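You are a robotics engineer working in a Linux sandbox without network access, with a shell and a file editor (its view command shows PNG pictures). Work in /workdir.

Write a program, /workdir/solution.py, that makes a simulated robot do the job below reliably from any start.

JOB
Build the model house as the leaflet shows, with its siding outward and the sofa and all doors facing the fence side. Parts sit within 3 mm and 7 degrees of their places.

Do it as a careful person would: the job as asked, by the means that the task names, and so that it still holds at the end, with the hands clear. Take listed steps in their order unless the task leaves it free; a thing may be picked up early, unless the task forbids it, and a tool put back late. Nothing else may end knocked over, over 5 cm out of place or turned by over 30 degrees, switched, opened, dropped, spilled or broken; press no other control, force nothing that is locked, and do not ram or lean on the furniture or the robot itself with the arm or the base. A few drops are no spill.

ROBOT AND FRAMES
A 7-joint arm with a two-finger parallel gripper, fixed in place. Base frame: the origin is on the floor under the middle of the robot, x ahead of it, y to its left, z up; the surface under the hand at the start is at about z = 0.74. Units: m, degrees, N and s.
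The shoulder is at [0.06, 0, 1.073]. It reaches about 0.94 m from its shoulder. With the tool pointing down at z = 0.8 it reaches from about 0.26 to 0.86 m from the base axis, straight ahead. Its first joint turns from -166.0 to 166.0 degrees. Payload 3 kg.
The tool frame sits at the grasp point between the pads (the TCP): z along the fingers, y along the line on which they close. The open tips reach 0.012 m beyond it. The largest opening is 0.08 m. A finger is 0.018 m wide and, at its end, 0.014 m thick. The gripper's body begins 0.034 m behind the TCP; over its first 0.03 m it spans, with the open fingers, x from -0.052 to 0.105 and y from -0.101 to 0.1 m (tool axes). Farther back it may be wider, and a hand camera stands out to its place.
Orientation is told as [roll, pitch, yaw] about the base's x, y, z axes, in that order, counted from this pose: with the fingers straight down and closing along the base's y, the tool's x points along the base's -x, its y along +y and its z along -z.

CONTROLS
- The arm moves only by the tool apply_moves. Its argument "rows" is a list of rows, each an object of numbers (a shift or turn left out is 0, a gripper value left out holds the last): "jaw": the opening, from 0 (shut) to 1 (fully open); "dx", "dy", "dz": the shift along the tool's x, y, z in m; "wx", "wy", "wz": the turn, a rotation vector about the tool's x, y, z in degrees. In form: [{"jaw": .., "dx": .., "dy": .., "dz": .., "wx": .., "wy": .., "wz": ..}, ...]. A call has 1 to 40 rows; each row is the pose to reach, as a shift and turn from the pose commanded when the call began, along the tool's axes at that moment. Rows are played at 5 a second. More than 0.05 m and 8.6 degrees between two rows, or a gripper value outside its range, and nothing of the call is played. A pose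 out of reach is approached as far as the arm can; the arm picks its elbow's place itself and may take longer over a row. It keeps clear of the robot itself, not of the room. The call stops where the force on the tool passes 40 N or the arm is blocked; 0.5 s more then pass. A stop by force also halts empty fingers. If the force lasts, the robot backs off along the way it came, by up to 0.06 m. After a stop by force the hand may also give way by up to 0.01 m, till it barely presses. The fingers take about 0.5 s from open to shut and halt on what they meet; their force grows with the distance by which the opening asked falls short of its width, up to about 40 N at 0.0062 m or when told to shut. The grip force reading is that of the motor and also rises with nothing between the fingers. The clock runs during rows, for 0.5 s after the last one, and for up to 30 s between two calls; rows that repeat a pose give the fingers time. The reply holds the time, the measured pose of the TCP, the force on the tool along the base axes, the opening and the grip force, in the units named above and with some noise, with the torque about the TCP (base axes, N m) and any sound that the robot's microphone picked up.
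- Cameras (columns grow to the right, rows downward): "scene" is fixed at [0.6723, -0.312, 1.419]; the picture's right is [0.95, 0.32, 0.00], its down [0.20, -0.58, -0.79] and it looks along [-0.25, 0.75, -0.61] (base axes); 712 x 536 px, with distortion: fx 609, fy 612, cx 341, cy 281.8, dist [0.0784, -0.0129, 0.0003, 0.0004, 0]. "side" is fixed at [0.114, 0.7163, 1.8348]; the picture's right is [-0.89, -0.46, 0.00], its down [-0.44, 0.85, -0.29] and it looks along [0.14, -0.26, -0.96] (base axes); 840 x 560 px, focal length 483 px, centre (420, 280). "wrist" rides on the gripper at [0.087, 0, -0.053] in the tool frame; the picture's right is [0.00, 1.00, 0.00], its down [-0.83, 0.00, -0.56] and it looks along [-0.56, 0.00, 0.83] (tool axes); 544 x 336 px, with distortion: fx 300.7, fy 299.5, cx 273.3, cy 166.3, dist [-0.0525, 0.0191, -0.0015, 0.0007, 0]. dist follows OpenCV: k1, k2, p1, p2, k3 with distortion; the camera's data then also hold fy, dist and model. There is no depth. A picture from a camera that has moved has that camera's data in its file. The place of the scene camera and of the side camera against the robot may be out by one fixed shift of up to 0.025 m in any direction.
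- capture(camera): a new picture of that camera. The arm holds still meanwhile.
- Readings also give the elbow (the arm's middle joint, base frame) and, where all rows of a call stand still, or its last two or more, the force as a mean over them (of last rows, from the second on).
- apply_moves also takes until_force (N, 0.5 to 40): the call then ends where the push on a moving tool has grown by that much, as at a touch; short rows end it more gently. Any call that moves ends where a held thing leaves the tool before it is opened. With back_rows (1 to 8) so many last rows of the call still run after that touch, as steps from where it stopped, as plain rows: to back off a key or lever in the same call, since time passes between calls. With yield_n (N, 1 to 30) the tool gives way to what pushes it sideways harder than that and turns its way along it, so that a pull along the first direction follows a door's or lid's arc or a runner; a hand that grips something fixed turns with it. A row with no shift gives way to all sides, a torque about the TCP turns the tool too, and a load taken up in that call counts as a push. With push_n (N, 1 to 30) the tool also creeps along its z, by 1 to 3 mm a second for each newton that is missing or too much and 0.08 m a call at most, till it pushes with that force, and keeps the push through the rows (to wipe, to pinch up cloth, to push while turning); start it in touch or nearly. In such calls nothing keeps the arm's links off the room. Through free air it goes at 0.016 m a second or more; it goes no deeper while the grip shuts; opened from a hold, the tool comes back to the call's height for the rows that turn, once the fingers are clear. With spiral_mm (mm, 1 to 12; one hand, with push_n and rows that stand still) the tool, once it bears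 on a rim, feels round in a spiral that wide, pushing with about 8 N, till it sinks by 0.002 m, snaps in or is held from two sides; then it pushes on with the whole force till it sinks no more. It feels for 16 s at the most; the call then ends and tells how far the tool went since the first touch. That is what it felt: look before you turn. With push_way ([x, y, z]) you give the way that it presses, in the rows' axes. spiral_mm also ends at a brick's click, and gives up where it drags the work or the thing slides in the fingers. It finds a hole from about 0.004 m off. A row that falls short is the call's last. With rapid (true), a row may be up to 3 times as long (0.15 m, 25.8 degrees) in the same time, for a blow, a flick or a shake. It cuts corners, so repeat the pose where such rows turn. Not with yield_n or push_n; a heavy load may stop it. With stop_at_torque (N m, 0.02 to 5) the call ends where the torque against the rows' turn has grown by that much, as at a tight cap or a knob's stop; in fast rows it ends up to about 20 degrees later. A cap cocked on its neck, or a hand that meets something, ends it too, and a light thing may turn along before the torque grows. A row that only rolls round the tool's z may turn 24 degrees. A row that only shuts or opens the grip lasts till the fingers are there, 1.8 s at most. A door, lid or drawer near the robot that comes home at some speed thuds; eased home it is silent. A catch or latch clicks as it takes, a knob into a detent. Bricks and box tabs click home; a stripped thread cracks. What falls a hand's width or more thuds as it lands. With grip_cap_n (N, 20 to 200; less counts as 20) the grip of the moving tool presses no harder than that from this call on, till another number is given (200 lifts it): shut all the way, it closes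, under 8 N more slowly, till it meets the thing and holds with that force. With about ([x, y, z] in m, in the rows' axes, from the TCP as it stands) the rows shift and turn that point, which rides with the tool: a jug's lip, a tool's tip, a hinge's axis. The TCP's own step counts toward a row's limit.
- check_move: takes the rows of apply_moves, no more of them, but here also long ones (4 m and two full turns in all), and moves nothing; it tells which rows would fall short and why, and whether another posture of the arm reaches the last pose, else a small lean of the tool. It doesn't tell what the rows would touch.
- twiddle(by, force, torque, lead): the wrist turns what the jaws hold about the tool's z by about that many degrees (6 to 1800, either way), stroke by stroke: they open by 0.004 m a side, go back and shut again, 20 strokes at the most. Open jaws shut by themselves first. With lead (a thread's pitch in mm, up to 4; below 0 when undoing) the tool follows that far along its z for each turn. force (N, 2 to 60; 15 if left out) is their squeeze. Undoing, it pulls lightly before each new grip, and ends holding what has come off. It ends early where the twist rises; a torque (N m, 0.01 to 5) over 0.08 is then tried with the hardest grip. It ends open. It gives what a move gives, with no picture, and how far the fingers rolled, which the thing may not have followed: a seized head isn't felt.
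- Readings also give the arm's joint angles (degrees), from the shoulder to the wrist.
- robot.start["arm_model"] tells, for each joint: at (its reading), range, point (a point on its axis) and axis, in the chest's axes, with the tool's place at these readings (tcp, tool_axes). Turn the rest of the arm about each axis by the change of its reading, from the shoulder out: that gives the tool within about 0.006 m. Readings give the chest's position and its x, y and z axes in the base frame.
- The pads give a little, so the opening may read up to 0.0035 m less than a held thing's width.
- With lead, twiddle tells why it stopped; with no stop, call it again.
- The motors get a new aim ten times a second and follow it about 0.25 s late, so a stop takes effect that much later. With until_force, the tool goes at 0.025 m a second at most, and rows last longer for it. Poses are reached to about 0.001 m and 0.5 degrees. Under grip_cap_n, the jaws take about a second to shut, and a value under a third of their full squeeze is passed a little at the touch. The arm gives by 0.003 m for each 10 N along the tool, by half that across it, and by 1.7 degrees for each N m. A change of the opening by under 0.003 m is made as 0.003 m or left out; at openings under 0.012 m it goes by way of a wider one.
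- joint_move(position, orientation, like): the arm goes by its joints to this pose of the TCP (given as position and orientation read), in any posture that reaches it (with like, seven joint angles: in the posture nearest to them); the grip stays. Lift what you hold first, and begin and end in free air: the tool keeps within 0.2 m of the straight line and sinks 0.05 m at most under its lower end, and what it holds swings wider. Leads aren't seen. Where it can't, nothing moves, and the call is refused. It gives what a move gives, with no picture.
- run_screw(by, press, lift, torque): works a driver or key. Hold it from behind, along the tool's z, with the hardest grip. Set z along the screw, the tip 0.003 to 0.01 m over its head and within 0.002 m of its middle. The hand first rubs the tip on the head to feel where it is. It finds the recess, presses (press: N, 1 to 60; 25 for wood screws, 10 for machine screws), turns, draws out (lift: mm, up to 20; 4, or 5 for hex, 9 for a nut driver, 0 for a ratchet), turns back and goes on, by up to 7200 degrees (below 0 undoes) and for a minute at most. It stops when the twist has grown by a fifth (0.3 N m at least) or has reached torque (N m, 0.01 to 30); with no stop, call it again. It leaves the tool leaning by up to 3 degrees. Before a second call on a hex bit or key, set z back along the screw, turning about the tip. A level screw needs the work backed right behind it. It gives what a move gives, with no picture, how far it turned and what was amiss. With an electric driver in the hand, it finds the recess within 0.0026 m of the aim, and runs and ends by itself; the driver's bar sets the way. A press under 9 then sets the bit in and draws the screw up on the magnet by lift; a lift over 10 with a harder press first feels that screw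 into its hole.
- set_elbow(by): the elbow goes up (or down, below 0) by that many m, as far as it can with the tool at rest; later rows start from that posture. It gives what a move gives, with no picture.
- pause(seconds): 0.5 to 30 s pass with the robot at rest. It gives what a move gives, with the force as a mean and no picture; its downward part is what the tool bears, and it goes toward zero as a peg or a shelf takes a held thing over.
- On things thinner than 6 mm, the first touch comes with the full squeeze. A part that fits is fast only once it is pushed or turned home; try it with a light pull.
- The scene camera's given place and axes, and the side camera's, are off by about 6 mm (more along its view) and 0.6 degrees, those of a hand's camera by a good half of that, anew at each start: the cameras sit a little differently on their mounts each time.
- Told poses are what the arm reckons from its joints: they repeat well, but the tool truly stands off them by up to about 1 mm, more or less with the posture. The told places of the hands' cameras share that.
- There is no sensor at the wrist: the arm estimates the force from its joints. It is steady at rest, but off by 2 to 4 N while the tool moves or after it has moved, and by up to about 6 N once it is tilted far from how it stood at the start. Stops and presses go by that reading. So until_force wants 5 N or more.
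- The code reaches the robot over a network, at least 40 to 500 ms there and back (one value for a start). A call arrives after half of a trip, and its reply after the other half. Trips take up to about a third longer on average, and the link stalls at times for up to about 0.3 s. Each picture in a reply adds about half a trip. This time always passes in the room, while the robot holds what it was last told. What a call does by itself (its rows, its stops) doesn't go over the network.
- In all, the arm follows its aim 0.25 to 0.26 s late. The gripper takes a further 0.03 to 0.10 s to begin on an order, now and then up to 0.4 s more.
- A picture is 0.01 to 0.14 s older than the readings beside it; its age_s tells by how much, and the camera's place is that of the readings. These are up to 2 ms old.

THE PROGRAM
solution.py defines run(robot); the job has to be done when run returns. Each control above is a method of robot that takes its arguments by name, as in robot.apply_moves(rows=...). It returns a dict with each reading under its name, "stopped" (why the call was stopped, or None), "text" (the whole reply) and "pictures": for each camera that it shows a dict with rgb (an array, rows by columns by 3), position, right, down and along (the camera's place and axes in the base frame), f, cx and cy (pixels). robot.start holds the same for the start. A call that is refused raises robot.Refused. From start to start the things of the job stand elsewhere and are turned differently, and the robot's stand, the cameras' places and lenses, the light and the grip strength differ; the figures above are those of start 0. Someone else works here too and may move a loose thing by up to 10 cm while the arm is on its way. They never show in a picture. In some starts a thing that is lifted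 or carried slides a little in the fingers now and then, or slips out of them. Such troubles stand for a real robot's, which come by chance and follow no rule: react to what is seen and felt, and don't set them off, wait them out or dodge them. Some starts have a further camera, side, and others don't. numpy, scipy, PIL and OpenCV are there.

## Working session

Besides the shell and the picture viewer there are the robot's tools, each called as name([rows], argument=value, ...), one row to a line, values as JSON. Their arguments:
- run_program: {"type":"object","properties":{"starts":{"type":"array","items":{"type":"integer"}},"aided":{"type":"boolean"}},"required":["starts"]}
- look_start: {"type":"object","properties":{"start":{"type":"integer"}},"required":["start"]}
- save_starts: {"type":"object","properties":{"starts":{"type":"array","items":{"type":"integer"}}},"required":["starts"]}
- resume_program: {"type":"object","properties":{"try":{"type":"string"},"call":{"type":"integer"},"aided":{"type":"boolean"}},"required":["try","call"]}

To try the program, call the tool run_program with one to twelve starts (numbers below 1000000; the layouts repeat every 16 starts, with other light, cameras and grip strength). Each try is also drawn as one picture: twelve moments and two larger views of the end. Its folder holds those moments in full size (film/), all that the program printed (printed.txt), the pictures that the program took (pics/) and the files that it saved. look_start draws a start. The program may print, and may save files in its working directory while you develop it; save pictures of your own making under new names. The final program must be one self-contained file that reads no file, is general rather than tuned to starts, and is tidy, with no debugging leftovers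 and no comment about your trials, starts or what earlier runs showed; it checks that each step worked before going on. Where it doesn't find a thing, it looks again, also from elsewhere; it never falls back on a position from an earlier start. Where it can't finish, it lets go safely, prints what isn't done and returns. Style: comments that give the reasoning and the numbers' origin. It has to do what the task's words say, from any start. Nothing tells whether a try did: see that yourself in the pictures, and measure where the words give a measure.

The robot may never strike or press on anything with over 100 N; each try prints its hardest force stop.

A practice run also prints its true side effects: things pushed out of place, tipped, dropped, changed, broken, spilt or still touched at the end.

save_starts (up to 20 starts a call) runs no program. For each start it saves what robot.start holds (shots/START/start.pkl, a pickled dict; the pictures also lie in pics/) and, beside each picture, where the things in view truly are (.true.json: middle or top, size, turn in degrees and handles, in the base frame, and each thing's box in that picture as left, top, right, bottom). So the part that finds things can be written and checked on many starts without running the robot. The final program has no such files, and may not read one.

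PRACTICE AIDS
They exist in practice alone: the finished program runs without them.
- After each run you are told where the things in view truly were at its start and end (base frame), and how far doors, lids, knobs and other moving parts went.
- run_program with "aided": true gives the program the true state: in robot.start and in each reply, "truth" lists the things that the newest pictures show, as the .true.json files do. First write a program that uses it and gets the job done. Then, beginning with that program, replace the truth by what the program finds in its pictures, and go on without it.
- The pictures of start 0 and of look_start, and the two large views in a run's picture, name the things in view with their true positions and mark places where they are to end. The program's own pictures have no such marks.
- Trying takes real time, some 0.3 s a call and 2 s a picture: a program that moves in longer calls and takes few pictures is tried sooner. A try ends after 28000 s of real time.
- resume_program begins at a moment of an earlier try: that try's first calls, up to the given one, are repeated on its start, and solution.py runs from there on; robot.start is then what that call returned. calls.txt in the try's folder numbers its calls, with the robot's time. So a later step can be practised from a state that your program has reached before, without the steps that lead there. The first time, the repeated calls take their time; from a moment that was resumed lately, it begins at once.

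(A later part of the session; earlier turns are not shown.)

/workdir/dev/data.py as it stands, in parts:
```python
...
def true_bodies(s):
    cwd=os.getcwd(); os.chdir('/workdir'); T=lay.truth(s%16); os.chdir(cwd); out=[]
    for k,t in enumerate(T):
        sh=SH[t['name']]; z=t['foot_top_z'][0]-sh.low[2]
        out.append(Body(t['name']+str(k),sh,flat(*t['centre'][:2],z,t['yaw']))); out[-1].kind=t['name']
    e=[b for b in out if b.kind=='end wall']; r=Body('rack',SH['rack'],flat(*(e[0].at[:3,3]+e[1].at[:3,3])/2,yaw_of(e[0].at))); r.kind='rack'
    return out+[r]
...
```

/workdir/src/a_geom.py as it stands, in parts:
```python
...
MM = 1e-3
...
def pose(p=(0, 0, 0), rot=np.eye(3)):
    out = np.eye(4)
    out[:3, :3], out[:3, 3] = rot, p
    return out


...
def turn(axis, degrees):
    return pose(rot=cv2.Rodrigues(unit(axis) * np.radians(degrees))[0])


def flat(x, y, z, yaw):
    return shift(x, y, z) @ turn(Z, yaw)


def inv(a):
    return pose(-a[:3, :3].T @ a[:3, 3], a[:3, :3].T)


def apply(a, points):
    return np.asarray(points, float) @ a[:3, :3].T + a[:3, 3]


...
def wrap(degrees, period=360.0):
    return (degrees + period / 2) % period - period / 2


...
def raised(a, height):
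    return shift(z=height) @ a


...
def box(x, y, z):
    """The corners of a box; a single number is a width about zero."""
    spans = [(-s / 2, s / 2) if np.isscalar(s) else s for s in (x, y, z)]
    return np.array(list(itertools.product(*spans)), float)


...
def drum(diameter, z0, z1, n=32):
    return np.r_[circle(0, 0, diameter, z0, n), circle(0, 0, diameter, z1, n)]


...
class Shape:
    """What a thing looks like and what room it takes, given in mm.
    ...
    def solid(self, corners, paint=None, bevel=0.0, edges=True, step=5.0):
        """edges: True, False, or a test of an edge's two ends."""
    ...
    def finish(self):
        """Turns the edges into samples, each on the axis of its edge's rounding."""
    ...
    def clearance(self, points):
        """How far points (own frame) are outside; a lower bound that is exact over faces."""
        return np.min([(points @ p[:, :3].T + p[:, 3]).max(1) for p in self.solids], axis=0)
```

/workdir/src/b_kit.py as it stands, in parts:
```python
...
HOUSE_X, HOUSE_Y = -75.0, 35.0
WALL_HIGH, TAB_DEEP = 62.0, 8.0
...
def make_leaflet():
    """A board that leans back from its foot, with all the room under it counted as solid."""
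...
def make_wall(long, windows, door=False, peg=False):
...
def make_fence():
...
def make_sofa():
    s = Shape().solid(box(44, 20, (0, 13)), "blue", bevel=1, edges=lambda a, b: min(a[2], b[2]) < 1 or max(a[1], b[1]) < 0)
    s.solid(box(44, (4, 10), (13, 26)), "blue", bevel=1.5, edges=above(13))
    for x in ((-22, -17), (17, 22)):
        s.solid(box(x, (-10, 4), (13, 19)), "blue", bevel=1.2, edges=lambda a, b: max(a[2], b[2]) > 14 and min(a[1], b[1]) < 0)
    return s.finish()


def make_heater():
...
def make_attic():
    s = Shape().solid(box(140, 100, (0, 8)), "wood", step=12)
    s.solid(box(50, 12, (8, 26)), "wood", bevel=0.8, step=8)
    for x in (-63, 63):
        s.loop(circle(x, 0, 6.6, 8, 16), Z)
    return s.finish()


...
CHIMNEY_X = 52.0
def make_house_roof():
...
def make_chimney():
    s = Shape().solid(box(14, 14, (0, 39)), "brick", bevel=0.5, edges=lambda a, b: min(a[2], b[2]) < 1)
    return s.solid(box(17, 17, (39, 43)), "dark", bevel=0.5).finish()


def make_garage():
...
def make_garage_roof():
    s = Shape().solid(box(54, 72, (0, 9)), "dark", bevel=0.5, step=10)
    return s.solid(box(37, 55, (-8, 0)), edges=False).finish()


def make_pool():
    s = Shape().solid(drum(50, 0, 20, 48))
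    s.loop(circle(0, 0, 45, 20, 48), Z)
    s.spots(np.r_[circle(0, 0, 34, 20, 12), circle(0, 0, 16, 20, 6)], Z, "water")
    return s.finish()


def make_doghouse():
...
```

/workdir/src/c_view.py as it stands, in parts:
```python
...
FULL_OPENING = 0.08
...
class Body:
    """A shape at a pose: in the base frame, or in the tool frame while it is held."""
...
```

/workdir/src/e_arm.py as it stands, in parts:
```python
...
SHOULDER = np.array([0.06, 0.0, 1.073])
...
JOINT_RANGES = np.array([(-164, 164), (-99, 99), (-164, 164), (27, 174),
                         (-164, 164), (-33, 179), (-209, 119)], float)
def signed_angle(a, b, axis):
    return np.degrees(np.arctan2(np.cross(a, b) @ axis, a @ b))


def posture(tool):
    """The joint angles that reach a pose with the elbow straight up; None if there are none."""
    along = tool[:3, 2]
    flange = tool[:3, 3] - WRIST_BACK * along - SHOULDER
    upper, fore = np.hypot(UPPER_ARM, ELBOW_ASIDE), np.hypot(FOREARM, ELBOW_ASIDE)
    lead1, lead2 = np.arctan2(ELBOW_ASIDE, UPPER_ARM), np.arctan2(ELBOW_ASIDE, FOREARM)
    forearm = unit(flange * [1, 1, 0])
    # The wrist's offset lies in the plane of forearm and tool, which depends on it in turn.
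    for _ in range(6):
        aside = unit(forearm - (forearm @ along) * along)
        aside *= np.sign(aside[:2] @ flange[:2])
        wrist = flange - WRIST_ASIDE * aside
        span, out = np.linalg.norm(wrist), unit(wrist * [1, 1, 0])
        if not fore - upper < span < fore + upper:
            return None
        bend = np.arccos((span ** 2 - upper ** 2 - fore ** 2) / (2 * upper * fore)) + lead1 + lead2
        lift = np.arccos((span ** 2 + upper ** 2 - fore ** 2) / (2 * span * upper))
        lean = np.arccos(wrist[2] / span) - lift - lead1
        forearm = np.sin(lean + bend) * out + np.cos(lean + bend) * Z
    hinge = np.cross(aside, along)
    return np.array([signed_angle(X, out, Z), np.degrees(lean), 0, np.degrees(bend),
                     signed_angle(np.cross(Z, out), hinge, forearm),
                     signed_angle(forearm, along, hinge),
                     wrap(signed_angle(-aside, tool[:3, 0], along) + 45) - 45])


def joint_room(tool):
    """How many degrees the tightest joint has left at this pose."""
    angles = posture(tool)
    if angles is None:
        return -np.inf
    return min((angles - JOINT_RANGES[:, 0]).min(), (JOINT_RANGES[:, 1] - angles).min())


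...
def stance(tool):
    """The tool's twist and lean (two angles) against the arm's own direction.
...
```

View /tmp/a.png

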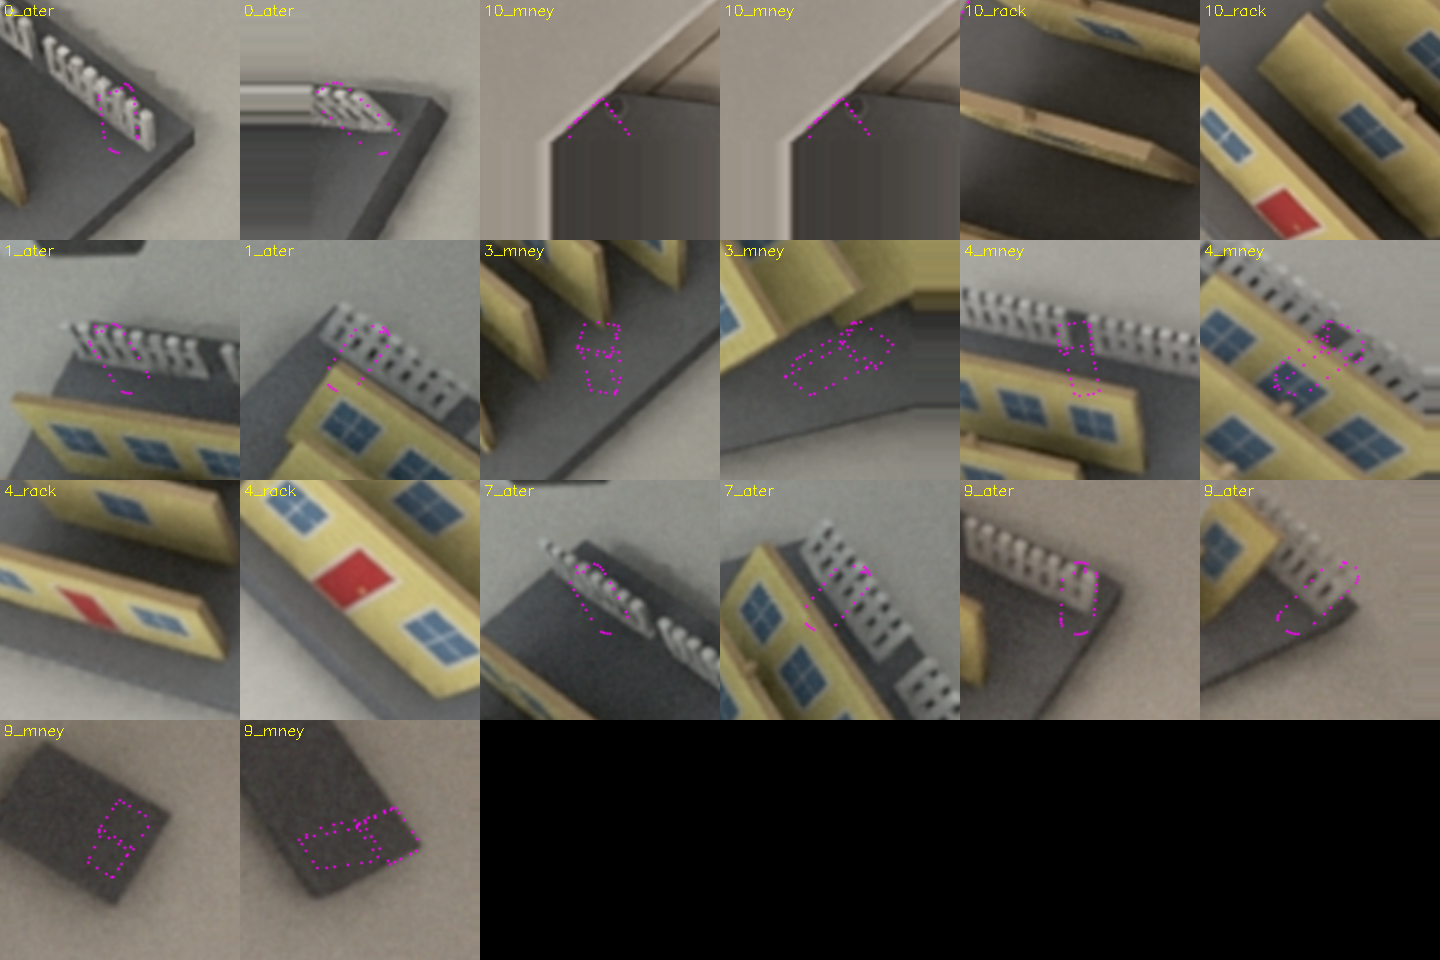

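```bash
cd /workdir; cat >> src/b_kit.py <<'E'


class Kind:
    """A kind of part.

    paints: what to look for; period: the turn about z after which it is the same (0: round);
    grips: boxes (spans in x, y, z) with the axes along which the jaws may close on them.
    """

    def __init__(self, shape, paints, period, grips):
        self.shape, self.paints, self.period, self.grips = shape, paints, period, grips
        self.likes = [turn(Z, a) for a in np.arange(0, 360, period or 15)]


def wall_kind(long, windows, **features):
    return Kind(make_wall(long, windows, **features), ("yellow", "wood"), 360,
                [(box(long, 6, (0, WALL_HIGH)), "y"), (box(long - 24, 6, (-TAB_DEEP, WALL_HIGH)), "z")])


KINDS = {
    "house roof": Kind(make_house_roof(), ("red",), 360, [(box((-43, 27), 12, (40, 56)), "y")]),
    "attic floor": Kind(make_attic(), ("wood",), 180, [(box(50, 12, (8, 26)), "y")]),
    "garage": Kind(make_garage(), ("yellow",), 360, [(box(48, 66, (0, 44)), "xy")]),
    "garage roof": Kind(make_garage_roof(), ("dark",), 180, [(box(54, 72, (0, 9)), "xy")]),
    "pool": Kind(make_pool(), ("water",), 0, [(box(6, 50, (0, 20)), "y")]),
    "sofa": Kind(make_sofa(), ("blue",), 360, [(box(44, 20, (0, 19)), "x"), (box(44, 20, (0, 17)), "y")]),
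    "doghouse": Kind(make_doghouse(), ("orange",), 360, [(box(22, 28, (0, 20)), "x"), (box(20, 28, (0, 24)), "y")]),
    "chimney": Kind(make_chimney(), ("brick", "dark"), 90, [(box(17, 17, (39, 43)), "y")]),
    "heater": Kind(make_heater(), ("steel",), 0, [(box(6, 18, (0, 39)), "y")]),
    "end wall": wall_kind(96, [0], peg=True),
    "door wall": wall_kind(119, [-37, 37], door=True),
    "window wall": wall_kind(119, [-37, 0, 37]),
    "fence": Kind(make_fence(), ("white",), 180, [(box(76, 4.5, (0, 28)), "xy")]),
}


class Step:
    """A part's place (mm, degrees) in the frame of what carries it.

    entries: how far above its place the part is when it first has to fit into something.
    """

    def __init__(self, name, kind, carrier, place, entries):
        self.name, self.kind, self.carrier = name, KINDS[kind], carrier
        self.place = flat(*np.multiply(place[:3], MM), place[3])
        self.entries = np.multiply(entries, MM)


# The leaflet's steps 2 to 8. Within a step the lower part comes first, to leave the hand room.
RECESS = 5.0
STEPS = [
    Step("sofa", "sofa", "base", (-93, 43, -RECESS, 0), [RECESS]),
    Step("heater", "heater", "base", (-41, 49, -RECESS, 0), [RECESS]),
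    Step("left wall", "end wall", "base", (HOUSE_X - 63, HOUSE_Y, 0, -90), [TAB_DEEP]),
    Step("right wall", "end wall", "base", (HOUSE_X + 63, HOUSE_Y, 0, 90), [TAB_DEEP]),
    Step("door wall", "door wall", "base", (HOUSE_X, HOUSE_Y - 45, 0, 0), [WALL_HIGH, TAB_DEEP]),
    Step("window wall", "window wall", "base", (HOUSE_X, HOUSE_Y + 45, 0, 180), [WALL_HIGH, TAB_DEEP]),
    Step("garage", "garage", "base", (40, 45, -RECESS, 0), [RECESS]),
    Step("attic floor", "attic floor", "base", (HOUSE_X, HOUSE_Y, WALL_HIGH, 0), [7.5]),
    Step("garage roof", "garage roof", "garage", (0, 0, 44, 0), [8]),
    Step("house roof", "house roof", "attic floor", (0, 0, 8, 0), [18]),
    Step("pool", "pool", "base", (124, 52, -RECESS, 0), [RECESS]),
    Step("doghouse", "doghouse", "base", (124, -45, -RECESS, 0), [RECESS]),
    Step("chimney", "chimney", "house roof", (CHIMNEY_X, 0, 26, 0), [18]),
    Step("right fence", "fence", "base", (-28, -88, 0, 0), [TAB_DEEP]),
    Step("left fence", "fence", "base", (-122, -88, 0, 0), [TAB_DEEP]),
]
E
python - <<'E'
s=open('/workdir/src/e_arm.py').read()
s=s.replace('''def posture(tool):
    """The joint angles that reach a pose with the elbow straight up; None if there are none."""''','''def reach_for(tool):
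    """The joint angles that reach a pose with the elbow straight up, the wrist's place and its
    hinge; None if the pose is out of reach."""''')
s=s.replace('''    return np.array([signed_angle(X, out, Z), np.degrees(lean), 0, np.degrees(bend),
                     signed_angle(np.cross(Z, out), hinge, forearm),
                     signed_angle(forearm, along, hinge),
                     wrap(signed_angle(-aside, tool[:3, 0], along) + 45) - 45])
''','''    angles = [signed_angle(X, out, Z), np.degrees(lean), 0, np.degrees(bend),
              signed_angle(np.cross(Z, out), hinge, forearm), signed_angle(forearm, along, hinge),
              wrap(signed_angle(-aside, tool[:3, 0], along) + 45) - 45]
    return np.array(angles), wrist + SHOULDER, hinge
''')
s=s.replace('''    angles = posture(tool)
    if angles is None:
        return -np.inf
    return min((angles - JOINT_RANGES[:, 0]).min(), (JOINT_RANGES[:, 1] - angles).min())''','''    reach = reach_for(tool)
    if reach is None:
        return -np.inf
    return min((reach[0] - JOINT_RANGES[:, 0]).min(), (JOINT_RANGES[:, 1] - reach[0]).min())''')
s=s.replace('''    return np.degrees(np.arctan2(np.cross(a, b) @ axis, a @ b))''','''    return np.degrees(np.arctan2(np.linalg.det([a, b, axis]), a @ b))''')
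open('/workdir/src/e_arm.py','w').write(s)
E
cat > src/f_plan.py <<'E'
# ---------------------------------------------------------------- planning grasps

def skin(corners, step):
    """Points about a step apart (mm in, m out) on the faces of a convex solid."""
    points = []
    for a, b, c in corners[ConvexHull(corners).simplices]:
        n = int(max(np.linalg.norm([a - b, b - c, c - a], axis=1)) / step) + 1
        points += [a + (b - a) * i / n + (c - a) * j / n for i in range(n + 1) for j in range(n + 1 - i)]
    _, first = np.unique(np.round(np.array(points) / step), axis=0, return_index=True)
    return np.r_[corners, np.array(points)[first]] * MM


# The hand in tool axes, from its data and side views: body, plug, camera, its bracket and the
# last link with its handle. A finger is taken as the hull of its tip and its slanting shank.
HAND = np.concatenate([
    skin(np.r_[box(36, 202, (-35, -34)), box(64, 206, (-105, -95))], 8),
    skin(box((-53, -20), 36, (-100, -44)), 8), skin(box((72, 106), 40, (-75, -36)), 8),
    skin(box((20, 85), 30, (-100, -58)), 12), skin(drum(190, -150, -108, 16), 20)])
FINGER_SKIN = skin(np.r_[box(18, (0, 14.4), (-5, 12)), box(21, (0, 27), (-34, -21))], 3)
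PAD = box(18, 0, (-5, 11))[[0, 1, 4, 5]]
PAD_SPOTS = np.array([(x, 0, z) for x in np.linspace(-8, 8, 9) for z in np.linspace(-4, 10, 8)])
WRIST_RADIUS = 0.062


def finger_points(opening):
    one = FINGER_SKIN + opening / 2 * Y
    return np.r_[one, one * [1, -1, 1]]


class Room:
    """Obstacles, each with all that lies under it: what clears them can also go straight up."""

    def __init__(self, bodies):
        self.solids = []
        for body in bodies:
            for planes, corners in zip(body.shape.solids, body.shape.corners):
                planes = planes @ inv(body.at)
                corners = apply(body.at, corners)
                low, high = corners.min(0), corners.max(0)
                self.solids.append((planes[planes[:, 2] > -0.5], low, high))

    def gap(self, points, enough):
        """The least distance (a lower bound) of the points from the obstacles, up to enough."""
        least, low, high = enough, points.min(0), points.max(0)
        for planes, own_low, own_high in self.solids:
            if (low - own_high).max() < least and (own_low - high)[:2].max() < least:
                near = points[(points < own_high + least).all(1) & (points > own_low - least)[:, :2].all(1)]
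                if len(near):
                    least = min(least, (near @ planes[:, :3].T + planes[:, 3]).max(1).min())
        return least

    def hand_gap(self, tool, enough):
        """The same for the hand without its fingers, and for the wrist."""
        reach = reach_for(tool)
        if reach is None:
            return -np.inf
        wrist = reach[1] + np.outer([-0.05, 0, 0.05], reach[2])
        return min(self.gap(apply(tool, HAND), enough), self.gap(wrist, enough + WRIST_RADIUS) - WRIST_RADIUS)


class Grasp:
    """The tool's pose in a part's frame, the width between the pads, and how poor a hold it is."""

    def __init__(self, tool, width, cost):
        self.tool, self.width, self.cost = tool, width, cost


def make_grasps(kind):
    shape, out = kind.shape, []
    for corners, axes in kind.grips:
        low, high = corners.min(0), corners.max(0)
        middle, half = (low + high) / 2, (high - low) / 2
        for k in map("xyz".index, axes):
            i, j = [n for n in range(3) if n != k]
            marks = [sorted({0.0, *(s * (half[n] - d) for s in (-1, 1) for d in (-5, -2, 1, 5, 9) if d < half[n])})
                     for n in (i, j)]
            # A face narrower than the pad is held as well as it can be once the pad covers it.
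            full = min(len(PAD_SPOTS), np.prod(np.minimum(2 * half[[i, j]], 16)) / 4)
            for angle, a, b in itertools.product(range(0, 360, 15), *marks):
                closing = np.eye(3)[k]
                along = apply(turn(closing, angle), -np.eye(3)[j])
                tool = pose(middle + a * np.eye(3)[i] + b * np.eye(3)[j], np.c_[np.cross(closing, along), closing, along])
                pad = apply(tool, PAD_SPOTS)
                touch = pad[(np.abs(pad - middle) <= half + 0.01)[:, [i, j]].all(1)]
                if len(touch) < 0.33 * full or len(touch) < 8:
                    continue
                # Off-centre holds let the part's weight and the push of seating it turn it.
                lever = touch.mean(0) - shape.middle / MM
                cost = 3 * max(0, 1 - len(touch) / full) + 0.02 * np.linalg.norm(lever[:2])
                cost += 0.02 * abs(tool[:3, 0] @ (touch.mean(0) - tool[:3, 3])) + 0.004 * 2 * half[k]
                tool[:3, 3] *= MM
                depth = ((shape.hull - tool[:3, 3]) @ -along).max()
                if depth < 0.031 or shape.clearance(apply(tool, HAND[::3])).min() > 4 * MM:
                    out += [Grasp(tool @ turn(Z, flip), 2 * half[k] * MM, cost) for flip in (0, 180)]
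    return out


class Hold:
    """A way to have a grasp on a part that lies somewhere: the tool's pose and the jaws' opening."""

    def __init__(self, like, tool, opening, cost):
        self.like, self.tool, self.opening, self.cost = like, tool, opening, cost


def lean_of(tool):
    return np.degrees(np.arccos(np.clip(-tool[2, 2], -1, 1)))


def lean_cost(tool):
    lean = lean_of(tool)
    return np.inf if lean > 53 else lean / 30 + (lean / 40) ** 2


def hold_at(room, body, like, grasp, taking):
    """Judges one grasp on a body in one of its like poses; None if it can't be had there."""
    at = body.at @ like
    tool = at @ grasp.tool
    joints = min(joint_room(tool), joint_room(raised(tool, 0.07)))
    if joints < 3:
        return None
    hand = room.hand_gap(tool, 15 * MM)
    if hand < 3 * MM:
        return None
    best = None
    for spare in (7 * MM, 4 * MM, 2 * MM) if taking else (3 * MM, 2 * MM):
        opening = min(grasp.width + 2 * spare, FULL_OPENING)
        points = finger_points(opening)
        gap = room.gap(apply(tool, points), 4 * MM)
        own = min(body.shape.clearance(apply(inv(at) @ raised(tool, h), points)).min() for h in (0, 0.008, 0.02))
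        if gap > 1 * MM and own > 0.9 * MM:
            cost = (0.004 / gap - 1) * 1.5 + max(0, (0.005 if taking else 0.003) / own - 1)
            if best is None or cost < best[0]:
                best = cost, opening
            if cost == 0:
                break
    if best is None:
        return None
    cost = best[0] + lean_cost(tool) + (0.015 / hand - 1) + max(0, 20 / joints - 1) / 2
    # Near the robot the wrist folds up and the arm turns awkward; a camera that faces it sees less.
    cost += 0.002 * abs(stance(tool)[0])
    return Hold(like, tool, best[1], cost)


class Planner:
    """Finds how to take a part from where it lies to another pose."""

    def __init__(self, kind, room):
        self.kind, self.room, self.judged = kind, room, {}
        if not hasattr(kind, "grasps"):
            kind.grasps = make_grasps(kind)
        self.alongs = np.array([g.tool[:3, 2] for g in kind.grasps])
        self.own_costs = np.array([g.cost for g in kind.grasps])

    def least_costs(self, body):
        """For each grasp, what its lean alone costs at best on this body."""
        down = np.max([-(self.alongs @ (body.at @ like)[2, :3]) for like in self.kind.likes], axis=0)
        lean = np.degrees(np.arccos(np.clip(down, -1, 1)))
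        return np.where(lean > 53, np.inf, lean / 30 + (lean / 40) ** 2)

    def hold(self, body, index, taking):
        if (body, index, taking) not in self.judged:
            grasp, best = self.kind.grasps[index], None
            tools = [body.at @ like @ grasp.tool for like in self.kind.likes]
            floors = [lean_cost(t) + 0.002 * abs(stance(t)[0]) for t in tools]
            for k in np.argsort(floors):
                if floors[k] >= (best.cost if best else np.inf):
                    break
                hold = hold_at(self.room, body, self.kind.likes[k], grasp, taking)
                if hold and (best is None or hold.cost < best.cost):
                    best = hold
            self.judged[body, index, taking] = best
        return self.judged[body, index, taking]

    def carry(self, start, end, limit=np.inf):
        """The cheapest (cost, grasp, hold at the start, hold at the end), or None."""
        floors = self.own_costs + self.least_costs(start) + self.least_costs(end)
        best = None
        for index in np.argsort(floors):
            if floors[index] >= limit - 0.3:
                break
            take = self.hold(start, index, True)
            leave = take and self.hold(end, index, False)
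            if leave and self.own_costs[index] + take.cost + leave.cost < limit:
                limit = self.own_costs[index] + take.cost + leave.cost
                best = limit, self.kind.grasps[index], take, leave
        return best
E
cat > /tmp/p.py <<'E'
exec(open('/workdir/dev/data.py').read())
for m in ('d_find','e_arm','f_plan'): exec(open(f'/workdir/src/{m}.py').read(),globals())
import time
LEAF={0:(-52,161,5),1:(2,169,2),2:(-7,207,6),3:(58,206,-2),4:(34,161,1),5:(22,167,1),6:(-38,148,2),7:(48,186,7),8:(39,147,1),9:(45,151,-3),10:(-42,212,-12),11:(33,168,-10)}
TK={'sofa':'model sofa','heater':'model water heater','garage':'model garage','pool':'model pool','doghouse':'model doghouse','fence':'fence panel'}
LF=make_leaflet(); TABLE=Body('table',Shape().solid(box(3000,3000,(700,740))).finish() if 0 else Shape().solid(box(3000,3000,(700,740)),edges=False).finish(),np.eye(4))
print(len(HAND),len(FINGER_SKIN))
for s in map(int,sys.argv[1:]):
    B=true_bodies(s); base=B[0]; away=base.at@turn(Z,0 if base.at[:2,1]@base.at[:2,3]>0 else 180); l=LEAF.get(s,(0,150,0))
    B+=[Body('leaf',LF,away@flat(l[0]*MM,l[1]*MM,-0.02,l[2])),TABLE]; built={'base':base}; print('start',s); out=''
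    for st in STEPS:
        kn=[k for k,v in KINDS.items() if v is st.kind][0]; cands=[b for b in B if getattr(b,'kind','')==TK.get(kn,kn)]
        goal=Body(st.name,st.kind.shape,built[st.carrier].at@st.place); t0=time.time(); res=[]
        for b in cands:
            P=Planner(st.kind,Room([x for x in B if x is not b])); res.append((P.carry(b,goal),b,P))
        res.sort(key=lambda r:r[0][0] if r[0] else 1e9); r,b,P=res[0]
        if r:
            c,g,t,lv=r
            if c>2.5 or s==0: print('  %-11s c%.1f (g%.1f t%.1f l%.1f) w%.0f at%s lean %.0f/%.0f tw %.0f/%.0f gap %.0f/%.0f jr %.0f/%.0f op %.0f/%.0f %.1fs'%(st.name,c,g.cost,t.cost,lv.cost,g.width/MM,np.round(g.tool[:3,3]/MM),lean_of(t.tool),lean_of(lv.tool),stance(t.tool)[0],stance(lv.tool)[0],P.room.hand_gap(t.tool,.03)/MM,P.room.hand_gap(lv.tool,.03)/MM,joint_room(t.tool),joint_room(lv.tool),t.opening/MM,lv.opening/MM,time.time()-t0))
        else: print('  %-11s NONE %.1fs'%(st.name,time.time()-t0))
        B.remove(b); B.append(goal); built[st.name]=goal
E
python /tmp/p.py 0 5
```

```text
1648 549
start 0
  sofa        c1.5 (g1.1 t0.1 l0.3) w44 at[ 0.  0. 21.] lean 0/0 tw 55/148 gap 30/30 jr 45/57 op 58/50 1.4s
  heater      c0.4 (g0.1 t0.3 l0.0) w18 at[ 0.  0. 30.] lean 0/0 tw 6/17 gap 30/30 jr 16/60 op 32/24 1.9s
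  left wall   c0.2 (g0.0 t0.1 l0.1) w6 at[ 0.  0. 57.] lean 0/0 tw 31/-36 gap 22/30 jr 58/59 op 20/12 1.3s
  right wall  c0.4 (g0.0 t0.1 l0.3) w6 at[ 0.  0. 57.] lean 0/0 tw 34/154 gap 29/22 jr 54/55 op 20/12 0.0s
  door wall   c0.2 (g0.0 t0.1 l0.1) w6 at[ 0.  0. 57.] lean 0/0 tw 28/57 gap 30/24 jr 60/57 op 20/12 1.0s
  window wall c1.7 (g0.0 t0.7 l0.9) w6 at[ 0.  0. 53.] lean 15/15 tw 37/-119 gap 30/19 jr 36/22 op 20/12 1.0s
  garage      c1.1 (g0.6 t0.2 l0.3) w66 at[15.  0. 39.] lean 0/0 tw 105/71 gap 30/13 jr 61/56 op 80/72 1.3s
  attic floor c0.8 (g0.5 t0.2 l0.1) w12 at[ 0.  0. 25.] lean 0/0 tw -59/59 gap 30/30 jr 19/65 op 26/18 0.7s
  garage roof c0.7 (g0.3 t0.3 l0.1) w72 at[ 0.  0. 11.] lean 0/0 tw -14/69 gap 30/24 jr 46/56 op 80/78 0.9s
  house roof  c1.0 (g0.7 t0.2 l0.1) w12 at[-8.  0. 55.] lean 0/0 tw 96/58 gap 30/30 jr 46/66 op 26/18 0.5s
  pool        c1.1 (g0.8 t0.0 l0.3) w50 at[-5.  0. 22.] lean 0/0 tw -4/62 gap 30/13 jr 24/54 op 64/56 5.9s
  doghouse    c0.9 (g0.6 t0.2 l0.1) w28 at[ 0.  0. 23.] lean 0/0 tw 49/75 gap 14/30 jr 29/34 op 42/34 1.0s
  chimney     c0.2 (g0.1 t0.0 l0.1) w17 at[ 0.  0. 40.] lean 0/0 tw 4/63 gap 23/30 jr 25/59 op 31/23 0.2s
  right fence c8.0 (g2.8 t1.0 l4.2) w4 at[-40.   0.  27.] lean 15/15 tw 41/60 gap 11/3 jr 42/35 op 19/10 31.1s
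  left fence  NONE 22.5s
start 5
  heater      c3.4 (g0.1 t1.8 l1.6) w18 at[ 2.  0. 34.] lean 30/30 tw -2/2 gap 28/28 jr 15/52 op 32/24 13.0s
  garage      c5.3 (g2.4 t1.3 l1.6) w66 at[-15.   0.  49.] lean 15/15 tw 36/67 gap 30/8 jr 11/54 op 80/72 2.4s
  chimney     c4.2 (g0.1 t2.4 l1.7) w17 at[ 4.  0. 45.] lean 30/30 tw -14/62 gap 30/27 jr 9/65 op 31/23 2.1s
  right fence c7.7 (g2.4 t0.8 l4.5) w4 at[-40.   0.  23.] lean 15/15 tw 64/59 gap 17/3 jr 46/31 op 19/10 30.7s
  left fence  c5.4 (g1.5 t1.8 l2.1) w4 at[-37.   0.  19.] lean 30/30 tw -122/44 gap 29/10 jr 32/60 op 19/10 12.3s
```

```bash
cd /workdir && ls -la . src dev && wc -l src/*.py
```

```text
.:
total 72
drwxr-xr-x  8 agent agent  4096 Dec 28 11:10 .
drwxr-xr-x 22 root  root   4096 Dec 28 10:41 ..
drwxr-xr-x  2 agent agent  4096 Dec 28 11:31 dev
-rw-r--r--  1 agent agent  1320 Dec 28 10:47 lay.py
drwxr-xr-x  2 agent agent  4096 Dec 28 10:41 pics
drwxr-xr-x 20 agent agent  4096 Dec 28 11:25 runs
drwxr-xr-x 18 agent agent  4096 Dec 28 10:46 shots
-rw-r--r--  1 agent agent 30216 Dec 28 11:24 solution.py
drwxr-xr-x  2 agent agent  4096 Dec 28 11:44 src
drwxr-xr-x  3 agent agent  4096 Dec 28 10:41 start0

dev:
total 84
drwxr-xr-x 2 agent agent  4096 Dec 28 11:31 .
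drwxr-xr-x 8 agent agent  4096 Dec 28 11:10 ..
-rw-r--r-- 1 agent agent   344 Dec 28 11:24 build.py
-rw-r--r-- 1 agent agent 41223 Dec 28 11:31 cal008.pkl
-rw-r--r-- 1 agent agent   680 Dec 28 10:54 crop.py
-rw-r--r-- 1 agent agent  1501 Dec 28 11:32 data.py
-rw-r--r-- 1 agent agent  2106 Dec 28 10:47 explib.py
-rw-r--r-- 1 agent agent  4832 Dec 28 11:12 geo.py
-rw-r--r-- 1 agent agent   846 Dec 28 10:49 mont.py
-rw-r--r-- 1 agent agent  1379 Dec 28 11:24 x_survey.py

src:
total 76
drwxr-xr-x 2 agent agent  4096 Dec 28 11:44 .
drwxr-xr-x 8 agent agent  4096 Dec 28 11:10 ..
-rw-r--r-- 1 agent agent  7730 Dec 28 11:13 a_geom.py
-rw-r--r-- 1 agent agent 12711 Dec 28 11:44 b_kit.py
-rw-r--r-- 1 agent agent 15476 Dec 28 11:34 c_view.py
-rw-r--r-- 1 agent agent  5176 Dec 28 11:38 d_find.py
-rw-r--r-- 1 agent agent  7035 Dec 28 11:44 e_arm.py
-rw-r--r-- 1 agent agent  8852 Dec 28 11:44 f_plan.py
  197 src/a_geom.py
  270 src/b_kit.py
  270 src/c_view.py
   96 src/d_find.py
  151 src/e_arm.py
  186 src/f_plan.py
 1170 total
```

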